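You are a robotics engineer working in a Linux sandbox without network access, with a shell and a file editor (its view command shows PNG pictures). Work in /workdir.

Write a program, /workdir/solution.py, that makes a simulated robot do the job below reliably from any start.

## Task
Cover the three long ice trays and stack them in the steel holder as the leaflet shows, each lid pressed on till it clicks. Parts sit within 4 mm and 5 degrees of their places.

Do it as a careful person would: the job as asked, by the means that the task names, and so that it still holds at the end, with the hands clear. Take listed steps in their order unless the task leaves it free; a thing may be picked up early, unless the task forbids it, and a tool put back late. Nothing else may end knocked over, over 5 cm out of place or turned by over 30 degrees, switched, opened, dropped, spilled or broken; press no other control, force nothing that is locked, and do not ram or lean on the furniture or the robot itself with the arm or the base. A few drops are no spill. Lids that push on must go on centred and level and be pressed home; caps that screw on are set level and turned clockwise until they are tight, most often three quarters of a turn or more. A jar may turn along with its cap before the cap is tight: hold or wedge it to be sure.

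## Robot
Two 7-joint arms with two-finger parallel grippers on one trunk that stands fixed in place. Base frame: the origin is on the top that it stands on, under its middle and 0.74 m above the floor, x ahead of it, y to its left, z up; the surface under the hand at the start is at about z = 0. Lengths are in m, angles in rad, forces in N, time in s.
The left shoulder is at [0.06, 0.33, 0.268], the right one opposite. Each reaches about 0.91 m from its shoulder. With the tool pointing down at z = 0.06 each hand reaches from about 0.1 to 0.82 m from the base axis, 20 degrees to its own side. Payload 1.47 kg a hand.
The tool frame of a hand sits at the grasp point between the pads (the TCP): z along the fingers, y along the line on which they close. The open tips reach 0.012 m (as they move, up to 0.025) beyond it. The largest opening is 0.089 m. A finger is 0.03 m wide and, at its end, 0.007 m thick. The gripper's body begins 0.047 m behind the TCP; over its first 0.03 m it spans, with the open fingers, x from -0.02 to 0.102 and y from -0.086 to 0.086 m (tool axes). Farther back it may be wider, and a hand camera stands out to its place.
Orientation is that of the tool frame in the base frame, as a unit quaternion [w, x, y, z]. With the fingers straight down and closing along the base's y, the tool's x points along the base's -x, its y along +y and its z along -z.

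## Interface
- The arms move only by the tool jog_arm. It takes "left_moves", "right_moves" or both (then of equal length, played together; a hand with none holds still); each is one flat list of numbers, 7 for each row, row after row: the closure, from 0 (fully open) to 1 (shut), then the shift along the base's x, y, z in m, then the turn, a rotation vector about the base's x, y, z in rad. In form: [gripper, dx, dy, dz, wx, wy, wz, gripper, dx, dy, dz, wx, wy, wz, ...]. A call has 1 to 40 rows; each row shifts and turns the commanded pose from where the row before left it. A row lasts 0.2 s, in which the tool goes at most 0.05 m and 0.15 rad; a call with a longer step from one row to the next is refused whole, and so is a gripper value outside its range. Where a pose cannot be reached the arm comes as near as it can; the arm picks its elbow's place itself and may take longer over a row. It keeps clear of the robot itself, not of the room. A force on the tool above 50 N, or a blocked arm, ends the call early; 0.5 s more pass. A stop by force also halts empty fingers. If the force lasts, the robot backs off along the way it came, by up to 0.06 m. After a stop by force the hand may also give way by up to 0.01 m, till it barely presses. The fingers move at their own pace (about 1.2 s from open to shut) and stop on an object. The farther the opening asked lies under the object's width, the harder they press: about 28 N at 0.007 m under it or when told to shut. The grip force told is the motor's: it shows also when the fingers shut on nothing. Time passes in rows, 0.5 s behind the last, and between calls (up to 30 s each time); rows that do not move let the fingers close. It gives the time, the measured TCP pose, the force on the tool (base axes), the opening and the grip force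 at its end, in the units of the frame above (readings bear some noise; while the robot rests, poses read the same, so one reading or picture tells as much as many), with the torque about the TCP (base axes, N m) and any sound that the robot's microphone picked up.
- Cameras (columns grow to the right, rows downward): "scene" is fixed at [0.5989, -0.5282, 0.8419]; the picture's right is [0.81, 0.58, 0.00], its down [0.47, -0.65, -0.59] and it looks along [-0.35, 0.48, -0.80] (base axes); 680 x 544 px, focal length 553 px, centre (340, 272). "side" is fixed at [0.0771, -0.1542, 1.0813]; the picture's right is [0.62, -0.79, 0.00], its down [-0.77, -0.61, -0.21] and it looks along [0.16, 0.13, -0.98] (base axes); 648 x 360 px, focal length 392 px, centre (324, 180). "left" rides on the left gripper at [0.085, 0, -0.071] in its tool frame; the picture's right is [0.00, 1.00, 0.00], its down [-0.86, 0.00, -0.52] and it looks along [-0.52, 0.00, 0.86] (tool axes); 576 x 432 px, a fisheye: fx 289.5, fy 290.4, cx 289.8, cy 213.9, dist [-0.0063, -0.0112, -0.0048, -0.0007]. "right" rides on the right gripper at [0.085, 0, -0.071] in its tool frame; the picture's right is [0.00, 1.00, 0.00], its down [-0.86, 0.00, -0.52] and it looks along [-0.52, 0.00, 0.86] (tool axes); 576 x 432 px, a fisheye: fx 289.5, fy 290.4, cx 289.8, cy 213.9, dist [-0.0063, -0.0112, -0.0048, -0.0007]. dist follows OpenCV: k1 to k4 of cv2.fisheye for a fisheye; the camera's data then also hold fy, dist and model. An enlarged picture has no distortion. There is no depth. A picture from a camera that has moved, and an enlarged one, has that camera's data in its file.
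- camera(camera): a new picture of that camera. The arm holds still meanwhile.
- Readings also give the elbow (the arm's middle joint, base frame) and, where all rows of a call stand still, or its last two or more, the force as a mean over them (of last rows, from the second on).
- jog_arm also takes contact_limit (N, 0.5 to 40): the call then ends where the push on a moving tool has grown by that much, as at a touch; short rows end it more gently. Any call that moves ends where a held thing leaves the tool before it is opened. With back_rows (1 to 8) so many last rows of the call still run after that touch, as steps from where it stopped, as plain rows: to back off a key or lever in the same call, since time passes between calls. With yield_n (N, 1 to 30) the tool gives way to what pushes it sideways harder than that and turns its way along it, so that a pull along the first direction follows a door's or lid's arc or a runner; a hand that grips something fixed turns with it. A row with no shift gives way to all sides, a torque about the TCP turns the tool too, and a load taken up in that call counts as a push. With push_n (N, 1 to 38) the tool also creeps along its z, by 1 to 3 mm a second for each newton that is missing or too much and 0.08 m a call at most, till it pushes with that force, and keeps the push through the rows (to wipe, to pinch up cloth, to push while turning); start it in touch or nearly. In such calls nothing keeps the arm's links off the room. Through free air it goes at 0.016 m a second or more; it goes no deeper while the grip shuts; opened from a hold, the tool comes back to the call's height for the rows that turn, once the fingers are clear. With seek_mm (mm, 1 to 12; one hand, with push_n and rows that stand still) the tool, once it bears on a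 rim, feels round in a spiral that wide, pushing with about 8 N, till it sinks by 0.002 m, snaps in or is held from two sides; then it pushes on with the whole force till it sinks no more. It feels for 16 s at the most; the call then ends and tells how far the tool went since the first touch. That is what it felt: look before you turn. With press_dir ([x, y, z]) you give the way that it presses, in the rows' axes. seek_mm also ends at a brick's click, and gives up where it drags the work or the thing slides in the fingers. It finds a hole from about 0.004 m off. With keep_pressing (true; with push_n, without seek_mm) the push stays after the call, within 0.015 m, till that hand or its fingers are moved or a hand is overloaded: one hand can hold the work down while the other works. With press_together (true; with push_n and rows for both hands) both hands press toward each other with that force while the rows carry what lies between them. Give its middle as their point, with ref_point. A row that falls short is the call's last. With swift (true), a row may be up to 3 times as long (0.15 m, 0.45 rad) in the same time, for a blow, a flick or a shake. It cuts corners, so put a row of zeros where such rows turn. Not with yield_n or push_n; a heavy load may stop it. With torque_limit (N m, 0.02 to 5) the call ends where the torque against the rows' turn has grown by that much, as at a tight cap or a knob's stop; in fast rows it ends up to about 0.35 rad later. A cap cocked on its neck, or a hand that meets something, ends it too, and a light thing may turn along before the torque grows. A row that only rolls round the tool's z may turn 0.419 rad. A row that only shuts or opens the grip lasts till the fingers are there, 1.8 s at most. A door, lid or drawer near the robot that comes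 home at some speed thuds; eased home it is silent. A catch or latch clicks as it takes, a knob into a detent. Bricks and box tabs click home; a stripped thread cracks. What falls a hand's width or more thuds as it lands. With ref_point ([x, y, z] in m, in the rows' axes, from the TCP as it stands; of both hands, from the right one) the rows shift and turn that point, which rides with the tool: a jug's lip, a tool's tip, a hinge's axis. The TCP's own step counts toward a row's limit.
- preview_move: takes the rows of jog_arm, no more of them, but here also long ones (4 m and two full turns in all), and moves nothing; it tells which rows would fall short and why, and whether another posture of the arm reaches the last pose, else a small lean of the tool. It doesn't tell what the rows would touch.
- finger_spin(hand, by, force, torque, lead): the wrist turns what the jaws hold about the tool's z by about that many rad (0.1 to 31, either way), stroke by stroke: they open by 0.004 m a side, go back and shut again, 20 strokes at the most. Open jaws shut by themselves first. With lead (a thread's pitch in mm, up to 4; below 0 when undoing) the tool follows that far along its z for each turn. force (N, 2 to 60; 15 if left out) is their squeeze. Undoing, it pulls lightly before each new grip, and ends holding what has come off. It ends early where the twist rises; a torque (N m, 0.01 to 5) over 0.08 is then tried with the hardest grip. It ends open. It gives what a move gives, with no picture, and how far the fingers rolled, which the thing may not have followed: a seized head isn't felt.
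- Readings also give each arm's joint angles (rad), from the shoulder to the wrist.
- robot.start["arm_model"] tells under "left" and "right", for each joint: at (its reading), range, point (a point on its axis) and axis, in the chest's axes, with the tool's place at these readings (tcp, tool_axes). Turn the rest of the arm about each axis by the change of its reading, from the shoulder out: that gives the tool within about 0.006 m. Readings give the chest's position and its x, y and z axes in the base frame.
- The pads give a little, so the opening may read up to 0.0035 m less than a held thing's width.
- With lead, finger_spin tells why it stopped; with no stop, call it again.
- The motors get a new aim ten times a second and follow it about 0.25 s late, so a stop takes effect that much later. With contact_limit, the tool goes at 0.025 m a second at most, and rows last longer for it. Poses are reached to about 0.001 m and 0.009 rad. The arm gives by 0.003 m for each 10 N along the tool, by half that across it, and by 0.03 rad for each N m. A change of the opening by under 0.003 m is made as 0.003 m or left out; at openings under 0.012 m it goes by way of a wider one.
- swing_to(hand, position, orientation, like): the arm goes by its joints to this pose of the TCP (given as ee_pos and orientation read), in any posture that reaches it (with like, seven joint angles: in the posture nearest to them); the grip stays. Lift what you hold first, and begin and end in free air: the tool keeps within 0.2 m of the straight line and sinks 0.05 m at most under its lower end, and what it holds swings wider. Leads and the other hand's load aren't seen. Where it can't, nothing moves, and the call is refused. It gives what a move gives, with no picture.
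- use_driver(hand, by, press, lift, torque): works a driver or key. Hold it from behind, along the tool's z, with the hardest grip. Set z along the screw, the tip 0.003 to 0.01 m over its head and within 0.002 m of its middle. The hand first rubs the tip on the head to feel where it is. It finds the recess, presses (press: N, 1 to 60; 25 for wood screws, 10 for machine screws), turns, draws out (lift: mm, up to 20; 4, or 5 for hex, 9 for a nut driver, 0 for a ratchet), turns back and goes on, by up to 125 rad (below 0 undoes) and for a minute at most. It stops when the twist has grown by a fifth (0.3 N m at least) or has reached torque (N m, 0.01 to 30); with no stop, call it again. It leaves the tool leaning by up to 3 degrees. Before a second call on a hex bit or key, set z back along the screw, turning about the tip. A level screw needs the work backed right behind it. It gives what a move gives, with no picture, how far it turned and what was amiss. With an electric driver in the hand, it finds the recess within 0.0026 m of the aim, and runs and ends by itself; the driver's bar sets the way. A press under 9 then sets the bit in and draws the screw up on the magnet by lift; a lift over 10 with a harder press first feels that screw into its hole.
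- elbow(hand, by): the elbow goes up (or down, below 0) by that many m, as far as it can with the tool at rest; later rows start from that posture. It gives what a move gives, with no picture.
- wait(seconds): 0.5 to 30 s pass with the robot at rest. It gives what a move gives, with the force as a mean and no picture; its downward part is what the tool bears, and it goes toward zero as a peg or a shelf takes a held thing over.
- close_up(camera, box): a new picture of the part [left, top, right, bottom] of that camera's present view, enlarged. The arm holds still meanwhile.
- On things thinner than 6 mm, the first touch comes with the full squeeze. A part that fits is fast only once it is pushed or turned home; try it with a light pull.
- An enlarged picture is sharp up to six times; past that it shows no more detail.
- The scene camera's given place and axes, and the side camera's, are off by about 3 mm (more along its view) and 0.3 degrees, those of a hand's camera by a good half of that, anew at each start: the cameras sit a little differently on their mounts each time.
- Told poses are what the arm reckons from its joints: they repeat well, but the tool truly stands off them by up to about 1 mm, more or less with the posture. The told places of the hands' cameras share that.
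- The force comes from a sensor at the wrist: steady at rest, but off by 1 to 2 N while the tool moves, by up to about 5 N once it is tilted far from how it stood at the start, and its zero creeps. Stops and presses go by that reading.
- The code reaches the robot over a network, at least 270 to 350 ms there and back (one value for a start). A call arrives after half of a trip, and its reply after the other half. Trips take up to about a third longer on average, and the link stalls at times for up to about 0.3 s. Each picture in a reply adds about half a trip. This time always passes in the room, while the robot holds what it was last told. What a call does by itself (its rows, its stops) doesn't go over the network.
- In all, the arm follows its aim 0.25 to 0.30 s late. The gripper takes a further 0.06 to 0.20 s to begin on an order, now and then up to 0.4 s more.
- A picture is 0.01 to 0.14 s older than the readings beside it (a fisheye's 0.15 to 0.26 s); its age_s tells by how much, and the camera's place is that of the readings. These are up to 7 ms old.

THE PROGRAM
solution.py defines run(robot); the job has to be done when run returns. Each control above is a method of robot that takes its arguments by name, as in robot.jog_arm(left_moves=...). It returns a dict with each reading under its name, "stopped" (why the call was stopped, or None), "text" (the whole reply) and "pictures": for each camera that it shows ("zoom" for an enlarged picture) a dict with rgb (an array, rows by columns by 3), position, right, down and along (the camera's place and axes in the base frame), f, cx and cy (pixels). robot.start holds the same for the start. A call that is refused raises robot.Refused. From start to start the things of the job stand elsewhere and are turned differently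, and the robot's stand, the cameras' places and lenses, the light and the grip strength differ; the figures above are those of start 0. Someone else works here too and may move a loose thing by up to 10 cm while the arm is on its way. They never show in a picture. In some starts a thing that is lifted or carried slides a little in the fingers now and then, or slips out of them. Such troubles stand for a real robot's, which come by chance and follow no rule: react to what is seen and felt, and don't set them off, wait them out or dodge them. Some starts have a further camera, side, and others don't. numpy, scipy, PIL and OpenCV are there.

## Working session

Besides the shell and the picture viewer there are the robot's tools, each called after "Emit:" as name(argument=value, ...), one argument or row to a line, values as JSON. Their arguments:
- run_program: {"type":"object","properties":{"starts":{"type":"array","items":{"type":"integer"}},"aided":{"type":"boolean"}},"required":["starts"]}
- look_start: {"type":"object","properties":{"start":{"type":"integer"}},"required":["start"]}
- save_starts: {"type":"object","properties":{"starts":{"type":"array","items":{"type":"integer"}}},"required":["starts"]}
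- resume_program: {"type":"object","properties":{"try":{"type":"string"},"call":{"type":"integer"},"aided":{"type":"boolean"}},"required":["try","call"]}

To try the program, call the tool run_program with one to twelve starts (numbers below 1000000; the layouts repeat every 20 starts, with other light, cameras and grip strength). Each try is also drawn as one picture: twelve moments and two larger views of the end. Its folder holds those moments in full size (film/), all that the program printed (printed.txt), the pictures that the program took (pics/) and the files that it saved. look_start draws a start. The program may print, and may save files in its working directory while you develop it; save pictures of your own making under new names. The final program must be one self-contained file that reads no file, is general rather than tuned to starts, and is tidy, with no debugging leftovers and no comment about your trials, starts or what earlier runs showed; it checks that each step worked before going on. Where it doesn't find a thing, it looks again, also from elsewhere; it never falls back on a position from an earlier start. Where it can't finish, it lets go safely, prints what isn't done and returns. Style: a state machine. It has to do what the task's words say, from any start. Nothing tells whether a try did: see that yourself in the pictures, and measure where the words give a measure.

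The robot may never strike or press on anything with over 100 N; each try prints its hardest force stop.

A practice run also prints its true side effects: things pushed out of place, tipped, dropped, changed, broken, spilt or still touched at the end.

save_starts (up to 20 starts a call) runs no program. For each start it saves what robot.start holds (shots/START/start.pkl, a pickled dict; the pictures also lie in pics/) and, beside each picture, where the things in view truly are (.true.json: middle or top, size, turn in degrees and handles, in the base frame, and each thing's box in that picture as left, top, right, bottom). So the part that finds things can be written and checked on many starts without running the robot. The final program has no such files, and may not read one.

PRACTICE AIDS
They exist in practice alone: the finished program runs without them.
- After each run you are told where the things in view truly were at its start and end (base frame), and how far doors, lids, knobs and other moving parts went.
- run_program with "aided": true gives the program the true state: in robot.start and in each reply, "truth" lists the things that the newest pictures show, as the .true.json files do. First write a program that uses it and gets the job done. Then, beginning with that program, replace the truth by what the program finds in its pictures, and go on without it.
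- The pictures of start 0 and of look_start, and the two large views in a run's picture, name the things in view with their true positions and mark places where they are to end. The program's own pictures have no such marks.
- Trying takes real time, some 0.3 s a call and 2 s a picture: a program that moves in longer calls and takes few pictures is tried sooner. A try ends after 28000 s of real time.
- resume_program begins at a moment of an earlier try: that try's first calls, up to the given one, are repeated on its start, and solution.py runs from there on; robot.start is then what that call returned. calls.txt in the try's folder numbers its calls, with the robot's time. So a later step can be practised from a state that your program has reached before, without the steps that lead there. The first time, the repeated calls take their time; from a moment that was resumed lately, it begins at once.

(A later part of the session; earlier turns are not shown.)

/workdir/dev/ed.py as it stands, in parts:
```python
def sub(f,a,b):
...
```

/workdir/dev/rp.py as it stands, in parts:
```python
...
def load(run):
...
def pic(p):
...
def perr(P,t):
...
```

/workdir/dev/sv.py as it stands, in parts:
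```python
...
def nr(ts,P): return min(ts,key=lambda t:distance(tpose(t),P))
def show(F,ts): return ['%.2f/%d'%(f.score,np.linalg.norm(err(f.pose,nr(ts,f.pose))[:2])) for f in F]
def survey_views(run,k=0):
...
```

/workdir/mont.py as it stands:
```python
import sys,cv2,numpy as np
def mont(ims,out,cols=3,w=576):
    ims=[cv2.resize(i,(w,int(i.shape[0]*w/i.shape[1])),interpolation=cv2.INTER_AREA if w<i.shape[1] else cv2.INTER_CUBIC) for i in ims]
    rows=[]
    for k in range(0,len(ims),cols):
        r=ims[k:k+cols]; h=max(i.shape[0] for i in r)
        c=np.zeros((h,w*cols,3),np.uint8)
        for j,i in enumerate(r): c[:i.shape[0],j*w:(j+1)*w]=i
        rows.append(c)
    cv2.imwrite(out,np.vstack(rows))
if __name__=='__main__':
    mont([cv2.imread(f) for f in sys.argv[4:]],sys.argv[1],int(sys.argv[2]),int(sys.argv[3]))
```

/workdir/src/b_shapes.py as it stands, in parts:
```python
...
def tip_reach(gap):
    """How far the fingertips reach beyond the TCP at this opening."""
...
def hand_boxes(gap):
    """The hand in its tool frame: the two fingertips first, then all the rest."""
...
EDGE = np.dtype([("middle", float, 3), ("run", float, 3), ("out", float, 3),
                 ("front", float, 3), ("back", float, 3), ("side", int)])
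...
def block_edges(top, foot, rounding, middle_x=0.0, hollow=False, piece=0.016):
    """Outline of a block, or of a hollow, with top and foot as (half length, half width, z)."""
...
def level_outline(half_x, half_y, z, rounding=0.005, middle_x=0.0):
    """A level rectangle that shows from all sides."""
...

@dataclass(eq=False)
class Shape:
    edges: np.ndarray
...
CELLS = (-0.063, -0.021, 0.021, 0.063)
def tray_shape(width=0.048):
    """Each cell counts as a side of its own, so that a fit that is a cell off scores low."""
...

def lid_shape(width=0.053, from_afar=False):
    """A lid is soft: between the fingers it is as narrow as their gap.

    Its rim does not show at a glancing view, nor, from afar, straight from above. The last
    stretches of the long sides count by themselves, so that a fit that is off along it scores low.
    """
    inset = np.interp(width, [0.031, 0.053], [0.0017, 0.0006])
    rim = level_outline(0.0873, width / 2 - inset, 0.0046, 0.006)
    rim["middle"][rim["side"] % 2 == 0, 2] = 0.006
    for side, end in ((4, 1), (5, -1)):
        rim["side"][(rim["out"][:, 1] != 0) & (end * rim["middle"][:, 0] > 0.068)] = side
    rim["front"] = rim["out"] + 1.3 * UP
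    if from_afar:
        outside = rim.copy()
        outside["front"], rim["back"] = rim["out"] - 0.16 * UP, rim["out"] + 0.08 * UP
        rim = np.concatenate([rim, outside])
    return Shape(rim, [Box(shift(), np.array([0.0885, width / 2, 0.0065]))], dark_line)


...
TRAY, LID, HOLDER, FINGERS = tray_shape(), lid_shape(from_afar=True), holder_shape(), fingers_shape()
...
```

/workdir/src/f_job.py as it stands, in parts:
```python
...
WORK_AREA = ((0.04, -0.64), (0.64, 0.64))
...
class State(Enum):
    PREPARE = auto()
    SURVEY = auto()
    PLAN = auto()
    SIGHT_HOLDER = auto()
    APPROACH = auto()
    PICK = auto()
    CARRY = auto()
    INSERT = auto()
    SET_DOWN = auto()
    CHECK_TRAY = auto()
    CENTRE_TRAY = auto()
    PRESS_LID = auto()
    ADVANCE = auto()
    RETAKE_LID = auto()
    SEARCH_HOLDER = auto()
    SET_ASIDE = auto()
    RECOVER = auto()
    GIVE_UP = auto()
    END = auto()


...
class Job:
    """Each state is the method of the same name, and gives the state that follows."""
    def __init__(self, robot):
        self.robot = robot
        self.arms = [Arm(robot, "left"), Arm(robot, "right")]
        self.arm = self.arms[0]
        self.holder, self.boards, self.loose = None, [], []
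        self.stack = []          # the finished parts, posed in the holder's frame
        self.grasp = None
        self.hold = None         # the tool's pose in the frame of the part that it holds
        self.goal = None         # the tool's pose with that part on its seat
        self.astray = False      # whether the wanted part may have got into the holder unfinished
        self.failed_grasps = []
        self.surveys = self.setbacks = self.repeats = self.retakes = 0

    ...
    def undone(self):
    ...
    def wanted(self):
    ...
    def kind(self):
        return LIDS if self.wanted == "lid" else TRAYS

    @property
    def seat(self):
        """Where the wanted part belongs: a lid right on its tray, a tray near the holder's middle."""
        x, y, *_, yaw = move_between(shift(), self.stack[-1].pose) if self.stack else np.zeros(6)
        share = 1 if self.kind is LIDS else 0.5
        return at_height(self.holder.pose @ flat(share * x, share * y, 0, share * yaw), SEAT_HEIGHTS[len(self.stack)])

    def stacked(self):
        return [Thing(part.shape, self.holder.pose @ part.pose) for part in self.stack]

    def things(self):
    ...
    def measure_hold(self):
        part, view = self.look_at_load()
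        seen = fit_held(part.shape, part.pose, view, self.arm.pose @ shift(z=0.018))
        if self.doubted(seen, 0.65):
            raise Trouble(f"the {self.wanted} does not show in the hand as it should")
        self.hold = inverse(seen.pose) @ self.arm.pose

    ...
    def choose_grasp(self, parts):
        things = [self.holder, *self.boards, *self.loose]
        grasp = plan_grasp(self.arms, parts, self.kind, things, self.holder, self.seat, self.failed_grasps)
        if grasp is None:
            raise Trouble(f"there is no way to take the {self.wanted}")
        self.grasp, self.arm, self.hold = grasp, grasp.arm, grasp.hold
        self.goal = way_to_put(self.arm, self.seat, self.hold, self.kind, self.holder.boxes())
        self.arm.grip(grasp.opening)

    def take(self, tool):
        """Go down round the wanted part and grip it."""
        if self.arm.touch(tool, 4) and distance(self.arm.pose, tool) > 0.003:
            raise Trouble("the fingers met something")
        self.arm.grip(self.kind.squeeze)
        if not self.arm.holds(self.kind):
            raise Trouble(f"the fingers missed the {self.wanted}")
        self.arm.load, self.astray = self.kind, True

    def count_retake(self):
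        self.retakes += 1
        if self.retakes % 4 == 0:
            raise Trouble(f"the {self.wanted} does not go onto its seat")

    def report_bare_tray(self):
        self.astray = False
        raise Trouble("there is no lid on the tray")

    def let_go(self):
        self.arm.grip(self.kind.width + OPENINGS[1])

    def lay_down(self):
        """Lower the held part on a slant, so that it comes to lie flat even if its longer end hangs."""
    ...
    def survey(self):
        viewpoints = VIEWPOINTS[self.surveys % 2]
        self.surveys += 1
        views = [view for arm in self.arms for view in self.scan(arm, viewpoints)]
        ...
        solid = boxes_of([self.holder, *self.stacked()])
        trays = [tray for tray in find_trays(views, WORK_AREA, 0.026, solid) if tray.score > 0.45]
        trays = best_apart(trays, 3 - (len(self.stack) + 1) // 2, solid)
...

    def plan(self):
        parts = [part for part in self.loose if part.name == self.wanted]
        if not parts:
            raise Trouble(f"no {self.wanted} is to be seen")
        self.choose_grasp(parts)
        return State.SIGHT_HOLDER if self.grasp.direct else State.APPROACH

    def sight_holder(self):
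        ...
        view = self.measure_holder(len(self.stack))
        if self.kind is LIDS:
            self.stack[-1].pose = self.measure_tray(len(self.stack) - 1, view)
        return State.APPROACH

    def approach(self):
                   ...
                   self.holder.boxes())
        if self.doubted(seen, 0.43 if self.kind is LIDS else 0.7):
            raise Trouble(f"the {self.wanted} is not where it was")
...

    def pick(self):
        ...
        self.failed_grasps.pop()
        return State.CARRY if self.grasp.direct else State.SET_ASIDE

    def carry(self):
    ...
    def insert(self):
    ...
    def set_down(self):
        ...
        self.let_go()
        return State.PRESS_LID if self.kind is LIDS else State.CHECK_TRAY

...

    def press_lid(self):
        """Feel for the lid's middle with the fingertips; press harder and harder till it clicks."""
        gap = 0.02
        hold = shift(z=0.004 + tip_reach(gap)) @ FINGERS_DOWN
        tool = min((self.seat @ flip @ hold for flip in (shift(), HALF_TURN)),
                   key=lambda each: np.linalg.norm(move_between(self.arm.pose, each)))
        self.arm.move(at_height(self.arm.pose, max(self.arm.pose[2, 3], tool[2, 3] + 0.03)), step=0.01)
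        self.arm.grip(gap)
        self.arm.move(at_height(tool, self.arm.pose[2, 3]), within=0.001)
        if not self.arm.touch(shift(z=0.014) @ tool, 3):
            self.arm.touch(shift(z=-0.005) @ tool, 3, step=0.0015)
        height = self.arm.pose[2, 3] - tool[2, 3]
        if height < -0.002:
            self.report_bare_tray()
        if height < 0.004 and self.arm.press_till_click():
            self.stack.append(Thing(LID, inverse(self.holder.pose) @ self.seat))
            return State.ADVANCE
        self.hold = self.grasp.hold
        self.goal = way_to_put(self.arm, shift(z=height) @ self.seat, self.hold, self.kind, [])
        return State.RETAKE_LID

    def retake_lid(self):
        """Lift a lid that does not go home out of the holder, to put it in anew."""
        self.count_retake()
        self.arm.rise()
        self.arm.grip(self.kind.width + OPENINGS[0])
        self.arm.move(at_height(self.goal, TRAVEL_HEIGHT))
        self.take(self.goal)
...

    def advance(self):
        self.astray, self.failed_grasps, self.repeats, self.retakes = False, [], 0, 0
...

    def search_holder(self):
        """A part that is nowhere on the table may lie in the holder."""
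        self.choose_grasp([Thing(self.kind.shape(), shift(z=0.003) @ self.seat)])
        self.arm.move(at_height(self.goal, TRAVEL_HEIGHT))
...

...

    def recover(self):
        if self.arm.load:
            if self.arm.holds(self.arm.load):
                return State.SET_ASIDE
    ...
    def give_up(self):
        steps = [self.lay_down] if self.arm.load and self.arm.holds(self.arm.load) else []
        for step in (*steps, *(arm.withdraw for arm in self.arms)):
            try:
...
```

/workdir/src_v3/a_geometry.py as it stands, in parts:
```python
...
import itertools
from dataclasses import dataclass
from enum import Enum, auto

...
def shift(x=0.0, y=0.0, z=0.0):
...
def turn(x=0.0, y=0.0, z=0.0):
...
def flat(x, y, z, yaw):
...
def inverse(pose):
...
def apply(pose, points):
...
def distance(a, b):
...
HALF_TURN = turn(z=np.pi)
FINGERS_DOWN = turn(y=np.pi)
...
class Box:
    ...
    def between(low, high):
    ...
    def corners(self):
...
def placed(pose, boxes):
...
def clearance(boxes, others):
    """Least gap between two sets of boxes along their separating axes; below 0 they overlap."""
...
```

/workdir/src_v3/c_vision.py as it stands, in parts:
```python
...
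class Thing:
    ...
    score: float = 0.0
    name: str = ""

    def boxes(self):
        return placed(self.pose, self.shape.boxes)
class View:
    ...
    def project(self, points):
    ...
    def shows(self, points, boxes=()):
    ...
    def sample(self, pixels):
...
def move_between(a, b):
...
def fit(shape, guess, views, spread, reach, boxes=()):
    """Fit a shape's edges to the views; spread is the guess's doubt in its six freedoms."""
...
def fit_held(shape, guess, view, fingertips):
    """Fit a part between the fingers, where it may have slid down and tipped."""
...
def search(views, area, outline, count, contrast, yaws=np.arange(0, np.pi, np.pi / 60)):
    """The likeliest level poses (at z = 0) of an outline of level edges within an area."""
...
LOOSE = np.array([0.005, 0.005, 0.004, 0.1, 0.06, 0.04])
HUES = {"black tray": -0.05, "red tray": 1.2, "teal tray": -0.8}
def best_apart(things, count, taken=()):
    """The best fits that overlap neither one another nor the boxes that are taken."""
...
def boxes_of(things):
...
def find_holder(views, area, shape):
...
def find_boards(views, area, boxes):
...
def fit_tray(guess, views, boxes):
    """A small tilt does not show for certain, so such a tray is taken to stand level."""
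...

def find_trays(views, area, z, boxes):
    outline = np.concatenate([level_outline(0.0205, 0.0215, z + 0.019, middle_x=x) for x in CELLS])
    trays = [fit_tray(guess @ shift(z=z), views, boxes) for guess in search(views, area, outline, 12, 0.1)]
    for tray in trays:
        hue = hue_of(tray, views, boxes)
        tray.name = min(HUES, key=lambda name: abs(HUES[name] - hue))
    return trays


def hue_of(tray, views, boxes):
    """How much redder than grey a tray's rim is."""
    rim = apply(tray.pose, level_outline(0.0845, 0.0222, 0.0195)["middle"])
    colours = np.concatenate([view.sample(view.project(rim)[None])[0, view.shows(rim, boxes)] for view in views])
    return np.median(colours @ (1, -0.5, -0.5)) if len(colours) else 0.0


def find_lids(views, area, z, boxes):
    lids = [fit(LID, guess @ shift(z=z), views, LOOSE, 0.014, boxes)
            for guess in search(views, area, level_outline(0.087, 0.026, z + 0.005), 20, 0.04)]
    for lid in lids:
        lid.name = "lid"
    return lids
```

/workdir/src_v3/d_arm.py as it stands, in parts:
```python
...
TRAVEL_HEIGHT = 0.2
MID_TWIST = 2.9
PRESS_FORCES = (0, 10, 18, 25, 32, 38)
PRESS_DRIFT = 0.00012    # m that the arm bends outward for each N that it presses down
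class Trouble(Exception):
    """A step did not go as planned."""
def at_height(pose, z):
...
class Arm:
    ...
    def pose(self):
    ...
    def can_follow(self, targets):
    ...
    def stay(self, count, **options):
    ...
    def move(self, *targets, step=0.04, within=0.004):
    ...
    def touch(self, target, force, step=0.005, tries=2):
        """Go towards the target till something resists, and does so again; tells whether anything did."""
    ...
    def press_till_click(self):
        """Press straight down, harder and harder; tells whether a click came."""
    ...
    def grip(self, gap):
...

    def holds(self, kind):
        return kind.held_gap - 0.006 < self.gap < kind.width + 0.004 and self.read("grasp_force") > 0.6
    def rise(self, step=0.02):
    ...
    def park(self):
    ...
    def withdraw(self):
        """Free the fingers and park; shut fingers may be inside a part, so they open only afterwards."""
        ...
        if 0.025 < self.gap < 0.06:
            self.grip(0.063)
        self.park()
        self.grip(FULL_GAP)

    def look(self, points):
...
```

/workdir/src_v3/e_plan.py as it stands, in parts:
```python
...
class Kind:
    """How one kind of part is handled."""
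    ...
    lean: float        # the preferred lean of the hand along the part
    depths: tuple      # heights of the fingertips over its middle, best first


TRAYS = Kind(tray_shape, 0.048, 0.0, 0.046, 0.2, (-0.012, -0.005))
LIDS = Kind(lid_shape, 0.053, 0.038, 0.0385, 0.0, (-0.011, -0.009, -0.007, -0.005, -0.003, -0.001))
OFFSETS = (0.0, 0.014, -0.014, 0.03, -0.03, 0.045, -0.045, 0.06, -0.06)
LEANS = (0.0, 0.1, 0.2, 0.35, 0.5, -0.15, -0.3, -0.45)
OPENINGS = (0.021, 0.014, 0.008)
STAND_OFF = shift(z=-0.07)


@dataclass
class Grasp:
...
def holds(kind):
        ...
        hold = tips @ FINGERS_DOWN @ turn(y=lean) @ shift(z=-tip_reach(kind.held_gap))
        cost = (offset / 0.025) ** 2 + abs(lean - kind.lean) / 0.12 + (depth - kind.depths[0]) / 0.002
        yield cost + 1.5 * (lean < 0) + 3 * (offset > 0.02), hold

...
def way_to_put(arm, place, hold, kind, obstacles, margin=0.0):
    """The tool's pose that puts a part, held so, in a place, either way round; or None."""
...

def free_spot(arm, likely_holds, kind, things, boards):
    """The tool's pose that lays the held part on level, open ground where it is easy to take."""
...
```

View /tmp/a.png

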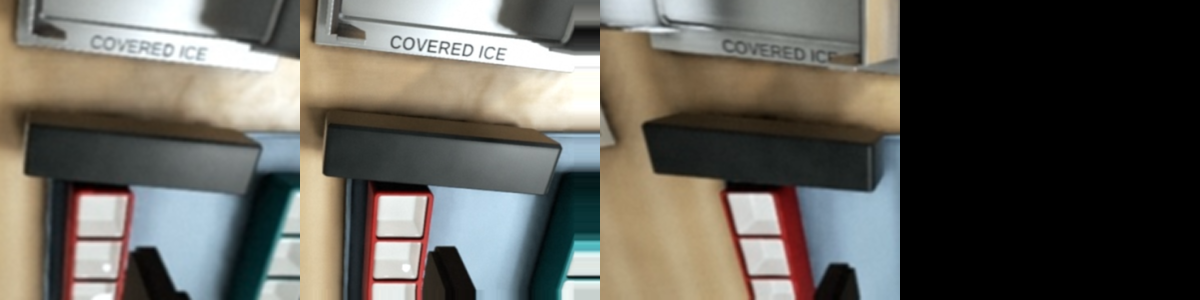

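```bash
cd /workdir/dev; cp -r ../src ../src_v4; python3 - <<'E'
from ed import *
sub('a_geometry.py','from dataclasses import dataclass\n','from dataclasses import dataclass, replace\n')
sub('b_shapes.py','''def lid_shape(width=0.053''','''def block_shape(width, height):
    """A tray that does not show its cells."""
    edges = block_edges((0.086, width / 2, height / 2), (0.086, width / 2, -height / 2), 0.007, piece=0.012)
    return Shape(np.array(edges, EDGE), [Box(shift(), np.array([0.086, width / 2, height / 2]))], dark_step)


def side_tray_shape(width=0.039):
    return block_shape(width, 0.048)


def upturned_tray_shape(width=0.048):
    return block_shape(width, 0.038)


def lid_shape(width=0.053''')
sub('c_vision.py','''@dataclass(eq=False)
class Thing:''','''class Lie(Enum):
    """How far a part has rolled over."""
    UPRIGHT = 0.0
    ON_SIDE = np.pi / 2
    UPTURNED = np.pi


@dataclass(eq=False)
class Thing:''')
sub('c_vision.py','''    name: str = ""
''','''    name: str = ""
    lie: Lie = Lie.UPRIGHT
''')
between('c_vision.py','def find_trays(','def find_lids','''def find_trays(views, area, z, boxes):
    outline = np.concatenate([level_outline(0.0205, 0.0215, z + 0.019, middle_x=x) for x in CELLS])
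    trays = [fit_tray(guess @ shift(z=z), views, boxes) for guess in search(views, area, outline, 12, 0.1)]
    return [named_by_hue(tray, views, boxes) for tray in trays if tray.score > 0.45]


def find_fallen_trays(views, area, seat, boxes):
    """Trays that have rolled over, or lie on other things or in the holder."""
    guesses = [seat]
    for z, slopes in ((0.03, (0,)), (0.05, (-0.3, 0.3)), (0.07, (0,))):
        guesses += [guess @ shift(z=z) @ turn(y=slope) for slope in slopes
                    for guess in search(views, area, level_outline(0.086, 0.022, z + 0.022), 8, 0.1)]
    trays = []
    for guess in guesses:
        fits = [replace(fit(shape, guess, views, 1.5 * LOOSE, 0.018, boxes), lie=lie)
                for lie, shape in zip(Lie, (TRAY, side_tray_shape(), upturned_tray_shape()))]
        trays.append(max(fits, key=lambda tray: tray.score + 0.25 * (tray.lie is Lie.UPRIGHT)))
    return [named_by_hue(tray, views, boxes) for tray in trays if tray.score > 0.45]


def named_by_hue(tray, views, boxes):
    """The tray, named after how much redder than grey its rim is."""
    rim = apply(tray.pose, level_outline(*tray.shape.half - (0.0015, 0.0018, 0.0005))["middle"])
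    colours = np.concatenate([view.sample(view.project(rim)[None])[0, view.shows(rim, boxes)] for view in views])
    hue = np.median(colours @ (1, -0.5, -0.5)) if len(colours) else 0.0
    return replace(tray, name=min(HUES, key=lambda name: abs(HUES[name] - hue)))


''')
between('c_vision.py','''    for lid in lids:
        lid.name''',None,'''    return [replace(lid, name="lid") for lid in lids if lid.score > 0.48]
''')
sub('d_arm.py','''            self.grip(0.063)
        self.park()''','''            self.grip(0.063)
        if self.pose[2, 2] > -0.6:
            self.move(self.pose @ STAND_OFF, step=0.02)
        self.park()''')
sub('d_arm.py','MID_TWIST = 2.9\n','STAND_OFF = shift(z=-0.07)\nMID_TWIST = 2.9\n')
sub('e_plan.py','STAND_OFF = shift(z=-0.07)\n','MEETING_PLACES = ((0.4, 0, 0.38), (0.46, 0, 0.42), (0.34, 0, 0.34))\n')
sub('e_plan.py','''best first

''','''best first
    offset: float = 0  # the preferred distance of the fingers from its middle

''')
sub('e_plan.py','''OFFSETS = (''','''KINDS = {
    ("tray", Lie.UPRIGHT): TRAYS,
    ("tray", Lie.ON_SIDE): Kind(side_tray_shape, 0.04, 0.0, 0.038, 0.0, (-0.012, -0.005, 0.005), 0.03),
    ("tray", Lie.UPTURNED): replace(TRAYS, shape=upturned_tray_shape, lean=0.0, offset=0.03),
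    ("lid", Lie.UPRIGHT): LIDS,
    ("lid", Lie.UPTURNED): replace(LIDS, offset=0.03),
}
OFFSETS = (''')
sub('e_plan.py','''        cost = (offset / 0.025) ** 2 + abs(lean - kind.lean) / 0.12 + (depth - kind.depths[0]) / 0.002
        yield cost + 1.5''','''        cost = ((abs(offset) - kind.offset) / 0.025) ** 2 + abs(lean - kind.lean) / 0.12
        yield cost + (depth - kind.depths[0]) / 0.002 + 1.5''')
sub('e_plan.py','''def free_spot(''','''def plan_hand_over(giver, taker, given, lie, kind, holder, seat):
    """Where the giver offers a part on end, and the taker's grasp of it from another side; or None."""
    given = given if given[0, 0] < 0 else HALF_TURN @ given
    opening = kind.width + OPENINGS[0]
    for place in MEETING_PLACES:
        offered, taken = (flat(*place, arm.side * (np.pi - lie.value / 2)) @ turn(y=np.pi / 2)
                          for arm in (giver, taker))
        if not giver.can_follow([offered @ given]):
            continue
        other_hand = placed(offered @ given, hand_boxes(opening))
        for _, hold in sorted(holds(kind), key=lambda option: option[0]):
            tool, put = taken @ hold, way_to_put(taker, seat, hold, kind, holder.boxes(), 0.005)
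            if (put is not None and hold[0, 0] < 0 and clearance(placed(tool, hand_boxes(opening)), other_hand) > 0.008
                    and taker.can_follow([tool @ STAND_OFF, tool, at_height(put, TRAVEL_HEIGHT), put])):
                return offered @ given, Grasp(taker, Thing(kind.shape(), taken), hold, opening, True)
    return None


def free_spot(''')
f='f_job.py'
sub(f,'    CARRY = auto()\n','    HAND_OVER = auto()\n    CARRY = auto()\n')
sub(f,'''        self.goal = None         #''','''        self.lie = Lie.UPRIGHT   # how that part lies in its frame
        self.goal = None         #''')
sub(f,'''        return LIDS if self.wanted == "lid" else TRAYS
''','''        return KINDS[self.wanted.split()[-1], self.lie]

    @property
    def other_arm(self):
        return self.arms[self.arm is self.arms[0]]
''')
sub(f,'1 if self.kind is LIDS else 0.5','1 if self.wanted == "lid" else 0.5')
sub(f,'''        seen = fit_held(part.shape, part.pose, view, self.arm.pose @ shift(z=0.018))
''','''        fingertips = self.arm.pose @ shift(z=0.018)
        seen = fit_held(part.shape, part.pose, view, fingertips)
        if self.kind is KINDS["tray", Lie.UPTURNED]:
            upright = fit_held(tray_shape(self.arm.gap), part.pose, view, fingertips)
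            if upright.score > 0.6:
                seen, self.lie = upright, Lie.UPRIGHT
''')
sub(f,'''        things = [self.holder, *self.boards, *self.loose]
''','''        self.lie, things = parts[0].lie, [self.holder, *self.boards, *self.loose]
''')
sub(f,'''        self.grasp, self.arm, self.hold = grasp, grasp.arm, grasp.hold
        self.goal = way_to_put(self.arm, self.seat, self.hold, self.kind, self.holder.boxes())
        self.arm.grip(grasp.opening)
''','''        grasp.arm.grip(grasp.opening)
        self.adopt(grasp)

    def adopt(self, grasp):
        self.grasp, self.arm, self.hold = grasp, grasp.arm, grasp.hold
        self.goal = way_to_put(self.arm, self.seat, self.hold, self.kind, self.holder.boxes())
''')
between(f,'    def take(self','    def count_retake','''    def take(self, tool):
        """Grip the wanted part; the opening tells for sure how a fallen tray lies."""
        self.arm.close_round(tool, self.kind.squeeze)
        if self.wanted != "lid" and self.lie is not Lie.UPRIGHT:
            self.lie = Lie.ON_SIDE if self.arm.gap < 0.042 else Lie.UPTURNED
        if not self.arm.holds(self.kind):
            raise Trouble(f"the fingers missed the {self.wanted}")
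        self.arm.load, self.astray = self.kind, True

    def feel_lid(self, gap, height):
        """How far above this height over the seat the fingertips, so far apart, meet the lid."""
        hold = shift(z=height + tip_reach(gap)) @ FINGERS_DOWN
        tool = min((self.seat @ flip @ hold for flip in (shift(), HALF_TURN)),
                   key=lambda each: np.linalg.norm(move_between(self.arm.pose, each)))
        self.arm.move(at_height(self.arm.pose, max(self.arm.pose[2, 3], tool[2, 3] + 0.03)), step=0.01)
        self.arm.grip(gap)
        self.arm.move(at_height(tool, self.arm.pose[2, 3]), within=0.001)
        if not self.arm.touch(shift(z=0.014) @ tool, 3):
            self.arm.touch(shift(z=-0.005) @ tool, 3, step=0.0015)
        return self.arm.pose[2, 3] - tool[2, 3]

''')
sub('d_arm.py','''    def holds(self, kind):''','''    def close_round(self, tool, gap):
        """Go to this pose round a part, and grip."""
        if self.touch(tool, 4) and distance(self.pose, tool) > 0.003:
            raise Trouble("the fingers met something")
        self.grip(gap)

    def holds(self, kind):''')
between(f,'        trays = [tray for tray in find_trays','    def plan(self)','''        self.loose = best_apart(find_trays(views, WORK_AREA, 0.026, solid), len(self.undone) // 2, solid)
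        if self.wanted != "lid" and not self.candidates():
            taken = solid + boxes_of(self.loose)
            fallen = find_fallen_trays(views, WORK_AREA, self.seat, taken)
            self.loose += best_apart([tray for tray in fallen if tray.name == self.wanted], 1, taken)
        solid += boxes_of(self.loose)
        self.loose += best_apart(find_lids(views, WORK_AREA, 0.018, solid), self.undone.count("lid"), solid)
        self.boards = [board for board in find_boards(views, WORK_AREA, solid) if board.score > 0.5]
        unsure = self.wanted == "lid" or not self.candidates()
        return State.SEARCH_HOLDER if unsure and self.astray else State.PLAN

''')
sub(f,'''        parts = [part for part in self.loose if part.name == self.wanted]
        if not parts:
            raise Trouble(f"no {self.wanted} is to be seen")
        self.choose_grasp(parts)
        return State.SIGHT_HOLDER if self.grasp.direct else State.APPROACH''','''        if not self.candidates():
            raise Trouble(f"no {self.wanted} is to be seen")
        self.choose_grasp(self.candidates())
        return State.SIGHT_HOLDER if self.grasp.direct else State.APPROACH''')
sub(f,'''    def stacked(self):''','''    def candidates(self):
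        return [part for part in self.loose if part.name == self.wanted]

    def stacked(self):''')
sub(f,'''        if self.kind is LIDS:
            self.stack''','''        if self.wanted == "lid":
            self.stack''')
sub(f,'0.43 if self.kind is LIDS else 0.7','0.7 if self.kind is TRAYS else 0.43')
sub(f,'''        return State.CARRY if self.grasp.direct else State.SET_ASIDE
''','''        if self.lie is not Lie.UPRIGHT:
            return State.HAND_OVER
        return State.CARRY if self.grasp.direct else State.SET_ASIDE

    def hand_over(self):
        """Turn a fallen part by passing it to the other hand; a tray from its side may need it twice."""
        giver, taker = self.arm, self.other_arm
        giver.park()
        self.measure_hold()
        if self.lie is Lie.UPRIGHT:
            return State.CARRY if self.grasp.direct else State.SET_ASIDE
        kind = LIDS if self.wanted == "lid" else TRAYS
        plan = plan_hand_over(giver, taker, self.hold, self.lie, kind, self.holder, self.seat)
        if plan is None:
            raise Trouble(f"there is no way to turn the {self.wanted} over")
        offer, grasp = plan
        giver.move(offer)
        taker.grip(grasp.opening)
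        taker.move(grasp.part.pose @ grasp.hold @ STAND_OFF)
        taker.close_round(grasp.part.pose @ grasp.hold, kind.squeeze)
        if not taker.holds(kind):
            raise Trouble(f"the other hand missed the {self.wanted}")
        taker.load, self.lie = kind, Lie.UPTURNED if self.lie is Lie.ON_SIDE else Lie.UPRIGHT
        self.adopt(replace(grasp, part=self.grasp.part))
        giver.withdraw()
        return State.CARRY if self.lie is Lie.UPRIGHT else State.HAND_OVER
''')
sub(f,'State.PRESS_LID if self.kind is LIDS else','State.PRESS_LID if self.wanted == "lid" else')
between(f,'    def press_lid(self)','    def advance(self)','''    def press_lid(self):
        """Feel for the lid's middle and press till it clicks; a rim that stands high shows an upturned lid."""
        rim = self.feel_lid(0.044, 0.0065) if self.repeats else 0.0
        height = self.feel_lid(0.02, 0.004)
        if height < -0.002:
            self.report_bare_tray()
        lie = Lie.UPTURNED if rim - height > 0.003 else Lie.UPRIGHT
        if lie is Lie.UPRIGHT and height < 0.004 and self.arm.press_till_click():
            self.stack.append(Thing(LID, inverse(self.holder.pose) @ self.seat))
            return State.ADVANCE
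        self.arm.park()
        self.choose_grasp([Thing(LID, shift(z=max(rim, height)) @ self.seat, lie=lie)])
        return State.RETAKE_LID

    def retake_lid(self):
        """Lift a lid that does not go home out of the holder, to put it in anew."""
        self.count_retake()
        tool = self.grasp.part.pose @ self.hold
        self.arm.move(at_height(tool, TRAVEL_HEIGHT))
        self.take(tool)
        if abs(self.arm.gap - TRAYS.held_gap) < 0.003:
            self.let_go()
            self.report_bare_tray()
        self.arm.rise(step=0.01)
        return State.CARRY if self.lie is Lie.UPRIGHT else State.HAND_OVER

''')
sub(f,'''        self.choose_grasp([Thing(self.kind.shape(), shift(z=0.003) @ self.seat)])''','''        self.choose_grasp([Thing(LID if self.wanted == "lid" else TRAY, shift(z=0.003) @ self.seat)])''')
sub(f,'''    def recover(self):
''','''    def recover(self):
        self.other_arm.withdraw()
''')
sub(f,'''        steps = [self.lay_down] if self.arm.load and self.arm.holds(self.arm.load) else []
        for step in (*steps, *(arm.withdraw for arm in self.arms)):''','''        steps = [self.lay_down] if self.arm.load and self.arm.holds(self.arm.load) else []
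        for step in (self.other_arm.withdraw, *steps, self.arm.withdraw):''')
E
cat > flip.py <<'E'


# ---- dev: turn parts over and lay them down, to practise righting them
class Fl: todo=dict(FLIPS)
_pick=Job.pick
def _p2(s):
    r=_pick(s); lie=Fl.todo.pop(len(s.stack),None)
    if lie is None: return r
    print('flip:',s.wanted,lie)
    if lie=='side':
        a=s.arm; P=flat(0.3,0.3*a.side,0,1.57) if 0 else s.grasp.part.pose
        sg=1 if (P@shift(y=.1))[0,3]<P[0,3] else -1
        a.move(at_height(P,.16)@turn(x=-sg*1.25)@s.hold); a.touch(at_height(P,.085)@turn(x=-sg*1.25)@s.hold,4); a.grip(.08); a.stay(4); a.move(shift(z=.15)@a.pose); a.park(); s.astray=False
        raise Trouble('dev')
    m=Job.measure_hold; Job.measure_hold=lambda s:None; s.lie=Lie.UPTURNED
    try: s.hand_over()
    finally: Job.measure_hold=m
    if lie=='in': s.repeats+=1; return State.CARRY
    raise Trouble('dev')
Job.pick=_p2
_fl=Job.feel_lid
def _f2(s,g,h): r=_fl(s,g,h); print('     felt',g,'%.1f'%(r*1000)); return r
Job.feel_lid=_f2
E
sed -i 's/^class Fl: todo=dict(FLIPS)/class Fl: todo={0:"over",1:"in",2:"side",3:"over"}/' flip.py; echo "MOST_SETBACKS=7" >> flip.py; cd ..; ./build.sh dev/hook.py dev/flip.py; cd dev; cat > t2.py <<'E'
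import sys; sys.path.insert(0,'/workdir/dev')
from sv import *
def one(a):
    run,k=a; V,T=survey_views(run,k); A=((0.04,-0.64),(0.64,0.64)); t0=time.time()
    H=find_holder(V,A,HOLDER); hb=boxes_of(H)
    TR=best_apart(find_trays(V,A,0.026,hb),3,hb); taken=hb+boxes_of(TR)
    F=best_apart(find_fallen_trays(V,A,H[0].pose@shift(z=.028),taken),4,taken)
    return run,show(TR,things(T,'ice tray')),[(f.name,f.lie.name,round(f.score,2),perr(f.pose,nr(things(T,'ice tray'),f.pose)).round(1)) for f in F],round(time.time()-t0)
if __name__=='__main__':
    with Pool(2) as p:
        for r in p.imap(one,[(a.split(':')[0],int(a.split(':')[1])) for a in sys.argv[1:]]): print(*r)
E
python3 t2.py 018_start28:1 018_start28:2 018_start29:2 018_start29:3
```

```text
018_start28 ['0.78/1', '0.69/2'] [] 49
018_start28 ['0.77/0', '0.65/0'] [] 53
018_start29 ['0.77/1', '0.71/1'] [('black tray', 'UPTURNED', np.float64(0.5), array([ 3.2,  0.4,  2. , -2. , -6.4,  4.5, 90. ]))] 48
018_start29 ['0.84/0', '0.69/0'] [('black tray', 'ON_SIDE', np.float64(0.73), array([ 0.1, -1. , -3.6, -0.3, -0.8,  0.2, 90. ]))] 43
```

Emit:
run_program(
  starts=[49],
  aided=true,
)

```text
start 49: the program ran to its end; ended at 626 s after 383 calls; force stops 1, the hardest at 50 N; side effects: none; picture: runs/022_start49/film.png
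truly, at the start (base frame, m): steel freezer holder middle [0.36, 0.051, 0.065], turned 174.0 degrees; long black ice tray middle [0.314, 0.273, 0.028], turned -90.0 degrees; long red ice tray middle [0.397, 0.272, 0.028], turned -90.0 degrees; long teal ice tray middle [0.231, 0.273, 0.028], turned -90.0 degrees; long milky lid middle [0.266, -0.31, 0.019], turned -92.0 degrees; long milky lid middle [0.375, -0.199, 0.017], turned 84.0 degrees; long milky lid middle [0.456, -0.323, 0.022], turned -92.0 degrees; blue lid board middle [0.373, -0.32, 0.008], turned -92.0 degrees; blue tray board middle [0.314, 0.273, 0.006], turned -90.0 degrees; ice tray leaflet middle [0.624, -0.048, 0.133], turned -90.0 degrees
truly, at the end (base frame, m):
```

```bash
cd /workdir; cat > dev/lg.sh <<'E'
#!/bin/sh
# lg.sh run from to
sed -n "${2:-1},${3:-9999}p" /workdir/runs/$1/printed.txt | grep -v -E "^ +(0\.[0-9]+ \[|TRUTH|fit calibrate)|^ *$" | sed -E 's/ERR $//; s/row [0-9]+ \((left|right) hand\): the force on the tool changed ?b?y? ?/T/; s/ +/ /g; s/\| heard None//' | awk '/fit_held/{if($3>b){b=$3;l=$0}; c++; next} {if(c) print l, "x" c; c=0; b=-1; print}' | cut -c1-${4:-200}
E
chmod +x dev/lg.sh; dev/lg.sh 022_start49 1 160
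```

```text
[0s call 0] prepare 0
[8s call 4] survey 0
 red tray 0.73 [397.4 271.7 28.4] [-0.3 -0.4 0.4 -0.4 0. 0. ]
 black tray 0.61 [314.3 272.1 27.6] [-0.9 -0.3 -0.4 -0.3 0. 0. ]
 teal tray 0.56 [230.8 272.4 27. ] [-0.6 0.2 -1. -0.3 0. 0. ]
 lid 0.92 [ 456.4 -324. 21.9] [-1. -0.4 -0.1 -0.2 1.8 0. ]
 lid 0.80 [ 265.5 -311.1 19.9] [-1.1 0.4 0.9 0.9 4.4 5. ]
 lid 0.77 [ 374.1 -201.1 17.5] [-2.2 0.7 0.5 0.2 7.1 7. ]
[52s call 54] plan 0
 grasp left off [ -0.1 0. -10. ] lean 0.20 open 0.069 True strain 0.00
[73s call 56] sight_holder 0
[78s call 58] approach 0
 fit approach 0.83 moved [ 0.9 0.6 0.2 -0. -0. -0. ] ERR [ 0.1 0.4 -0.2 -0.3 0. 0. ]
[87s call 61] pick 0
flip: black tray over
[98s call 67] hand_over 0
pick: dev
[127s call 79] recover 0
[128s call 80] set_aside 0
 jog {'contact_limit': 4} T z 0.0349 F [-0.2 -0.2 1.1] 0.0464 27.6
[146s call 85] recover 0
[156s call 89] survey 0
 red tray 0.87 [397.2 271.3 28. ] 
 teal tray 0.68 [234.1 271.9 27.5] 
 black tray 0.62 [ 451.8 -294.1 35.1] 
 lid 0.87 [ 265.5 -310.7 20.6] 
 lid 0.82 [ 373.8 -200.7 16.7] 
[196s call 135] plan 0
 grasp right off [-30. 0. 12.] lean -0.00 open 0.061 True strain 0.00
[228s call 137] sight_holder 0
[232s call 139] approach 0
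 fit approach 0.62 moved [ 5.7 -3.3 -0.1 0. -0.1 0.1] 
[242s call 142] pick 0
pick: the fingers missed the black tray
[250s call 146] recover 0
 jog {} row 1 (right hand): the force on the tool passed it  z 0.0490 F [1.1 0.4 1.1] 0.0512 2.1
recover: the right arm was stopped in row 1 (right hand): the force on the tool passed its limit at 50 N (the readings are from after the stop); the commanded pose is now the measured one
[253s call 148] recover 0
[262s call 153] survey 0
 red tray 0.81 [397.2 271.6 28.3] 
 teal tray 0.71 [230.7 272.5 27. ] 
 lid 0.94 [ 450.7 -324.1 22.1] 
 lid 0.75 [ 264.4 -311.1 19.4] 
 lid 0.73 [ 373.6 -201.1 17.5] 
[304s call 203] plan 0
 grasp right off [-30. 0. 12.] lean -0.00 open 0.061 True strain 0.00
plan: no black tray is to be seen
[304s call 203] recover 0
[338s call 205] survey 0
 red tray 0.89 [397.2 271.4 28.2] 
 teal tray 0.69 [231. 272.1 27.2] 
 black tray 0.61 [ 447.3 -293.2 37.1] 
 lid 0.86 [ 265. -311.1 20.2] 
 lid 0.82 [ 373.7 -200.7 16.2] 
[378s call 251] plan 0
 grasp right off [-30. 0. 12.] lean -0.00 open 0.061 True strain 0.00
[410s call 253] sight_holder 0
[416s call 255] approach 0
 fit approach 0.65 moved [ 5.3 -1. -0.1 0. -0. -0.1] 
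[424s call 258] pick 0
pick: the fingers missed the black tray
[435s call 264] recover 0
 jog {} row 3 (right hand): the held thing left the tool; t  z 0.1019 F [-0.2 -0.2 0. ] 0.0 21.4
[444s call 269] survey 0
 red tray 0.82 [397.2 271.6 28.4] 
 teal tray 0.72 [230.8 272.9 26.7] 
 lid 0.92 [ 420.6 -324. 22. ] 
 lid 0.83 [ 264.5 -311.1 20. ] 
 lid 0.75 [ 370.6 -199.8 17.5] 
[485s call 319] plan 0
 grasp right off [-30. 0. 12.] lean -0.00 open 0.061 True strain 0.00
plan: no black tray is to be seen
[485s call 319] recover 0
[519s call 321] survey 0
 red tray 0.88 [397.3 271.5 27.9] 
 teal tray 0.69 [234.1 272.2 27.5] 
 black tray 0.52 [ 414.9 -292.8 34.3] 
 lid 0.84 [ 264.5 -311.1 20.8] 
 lid 0.84 [ 370.5 -199.7 16.3] 
 lid 0.56 [ 470.5 -356.9 9.8] 
[560s call 367] plan 0
 grasp right off [-30. 0. -12.] lean -0.00 open 0.061 True strain 0.13
[593s call 369] sight_holder 0
[597s call 371] approach 0
 fit approach 0.32 moved [ 0.5 -5.5 -0.1 0. -0. -0.3] 
[605s call 374] pick 0
pick: the fingers missed the black tray
[612s call 377] give_up 0
 jog {} row 4 (right hand): the held thing left the tool; t  z 0.1095 F [0. 0.1 0. ] 0.0 22.5
Not done: black tray, lid, red tray, lid, teal tray, lid
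FINAL []
RESULT 0 setbacks 7 cpu 195
```

```bash
cd /workdir/dev; ls ../runs/022_start49/film; cat > t3.py <<'E'
import sys; sys.path.insert(0,'/workdir/dev')
from sv import *
run='022_start49'; P,F=load(run)
ims=[pic(p)['rgb'][...,::-1] for p in P if p['state']=='approach'][1:3]
V,T=survey_views(run,1); print([ (p['call'],len(p['truth'])) for p in P][40:90:4])
for v in V:
    C=Box(flat(.452,-.294,.035,1.57),np.array([.1,.04,.03])).corners()
    if v.shows(C).sum()>=6 and len(ims)<4:
        u=v.project(C); lo=np.maximum(u.min(0),0).astype(int); hi=u.max(0).astype(int); c=(lo+hi)//2; r=int(max(hi-lo)*.7)
        ims.append(cv2.getRectSubPix(np.ascontiguousarray(v.rgb[...,::-1]),(2*r,2*r),tuple(map(float,c))))
ims+=[cv2.imread(f) for f in sorted(glob.glob(f'../runs/{run}/film/*'))[2:4]]
mont(ims,'/tmp/a.png',3,420)
E
python3 t3.py
```

```text
00_0s.png
01_26s.png
02_47s.png
03_87s.png
04_115s.png
05_150s.png
06_186s.png
07_269s.png
08_354s.png
09_432s.png
10_545s.png
11_626s.png
[(98, 0), (104, 0), (110, 0), (117, 0), (125, 0), (131, 0), (139, 0), (158, 0), (164, 0), (170, 0), (176, 0), (183, 0), (189, 0)]
```

View /tmp/a.png

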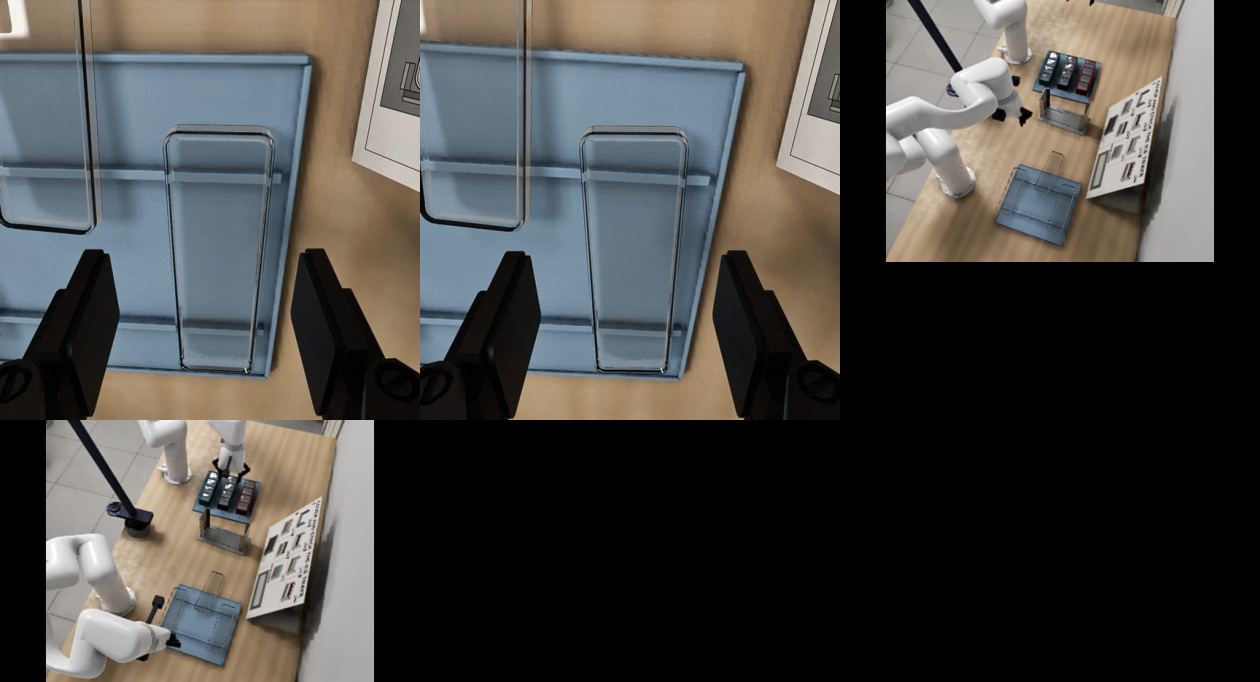

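```bash
cd /workdir; python3 mont.py /tmp/a.png 3 480 runs/022_start49/film/0[45]* runs/022_start49/film/11*; cd dev; python3 - <<'E'
from rp import *
P,F=load('022_start49'); print([(p['call'],len(p['truth'])) for p in P if 50<p['call']<100], sum(len(p['truth']) for p in P if p['call']>90))
E
```

```text
[(51, 10), (52, 10), (53, 10), (58, 10), (61, 9), (92, 0), (93, 0), (94, 0), (95, 0), (98, 0), (99, 0)] 0
```

View /tmp/a.png

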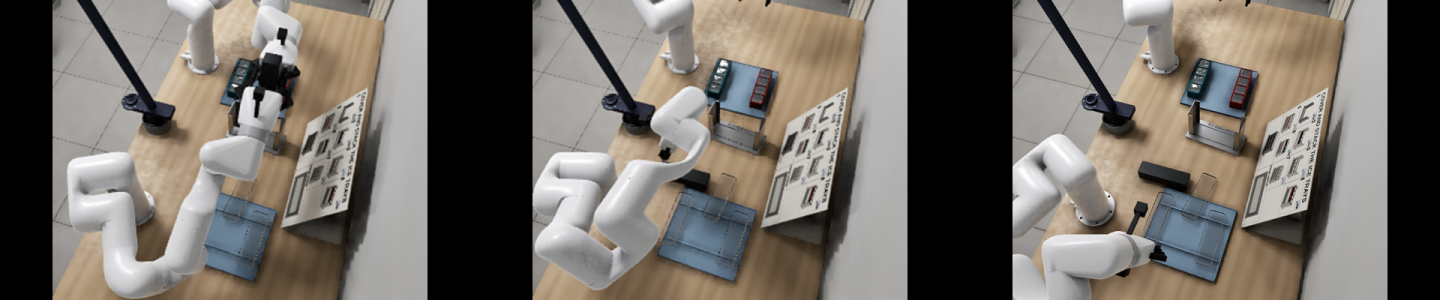

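```bash
cd /workdir/dev; cat > t4.py <<'E'
import sys; sys.path.insert(0,'/workdir/dev')
from sv import *
A=((0.04,-0.64),(0.64,0.64)); ims=[]
for run,k in (('022_start49',1),('022_start49',2),('018_start28',1),('018_start28',2),('018_start29',2),('018_start29',3)):
    V,T=survey_views(run,k)
    pts=np.indices((200,427,1)).transpose(1,2,3,0)[:,:,0]*.003+(0.04,-0.64,0.045)
    L=np.array([np.where(v.shows(pts),v.sample(v.project(pts)).min(2)-np.median(v.log.min(2)),np.nan) for v in V])
    m=np.nan_to_num(np.nanmedian(L,0),nan=.5); print([round(float(np.median(v.log.min(2))),1) for v in V])
    ims.append(np.hstack([cv2.applyColorMap(np.clip(128+m*100,0,255).astype(np.uint8),cv2.COLORMAP_JET),cv2.applyColorMap((np.isfinite(L).sum(0)*20).astype(np.uint8),cv2.COLORMAP_JET)]))
mont(ims,'/tmp/a.png',2,760)
E
python3 t4.py 2>/dev/null
```

```text
[4.9, 4.8, 4.8, 4.8, 4.9, 4.8, 4.9, 4.9, 4.9, 4.8, 4.9, 4.9, 4.8, 4.7, 4.9, 4.7, 4.8, 4.7, 4.8, 4.8, 5.1, 4.8, 4.9, 4.7, 5.0, 4.7, 4.8, 4.6]
[4.9, 5.0, 4.8, 4.9, 4.8, 5.0, 4.9, 4.9, 4.9, 5.0, 4.9, 4.9, 4.9, 4.9, 4.8, 4.8, 4.9, 4.8, 4.7, 4.7, 5.1, 4.9, 4.9, 4.9, 4.9, 4.9, 5.0, 4.8, 5.0, 4.7, 4.9, 4.6]
[5.0, 4.9, 4.9, 4.9, 4.9, 5.1, 4.9, 4.8, 5.1, 5.0, 4.9, 4.9, 5.0, 4.9, 4.8, 4.8, 5.1, 4.9, 4.9, 4.9, 5.0, 5.0, 5.0, 5.0, 5.2, 4.8, 5.0, 4.9, 5.0, 4.8, 5.0, 4.8]
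[5.0, 5.0, 4.9, 5.0, 4.9, 5.0, 4.9, 5.0, 4.8, 5.0, 5.0, 4.8, 5.0, 4.8, 4.8, 4.9, 5.0, 4.9, 5.0, 4.9, 5.1, 4.9, 5.0, 4.8, 5.1, 5.0, 5.0, 4.9, 5.0, 4.8, 5.1, 4.7]
[5.1, 5.1, 4.9, 5.0, 5.0, 5.1, 5.0, 5.0, 5.0, 5.1, 5.0, 5.0, 5.2, 5.1, 4.9, 5.0, 5.0, 4.7, 4.7, 4.7, 4.9, 4.9, 4.8, 4.7, 4.9, 4.9, 4.9, 4.7, 4.9, 4.9, 4.8, 4.6]
[5.0, 5.0, 5.0, 5.1, 5.1, 5.2, 4.9, 5.1, 5.2, 5.2, 4.9, 5.1, 5.2, 5.1, 4.9, 5.0, 5.0, 4.7, 4.9, 4.8, 5.0, 4.8, 4.9, 4.8, 5.0, 4.7, 4.9, 4.8, 5.0, 4.6, 4.8, 4.5]
```

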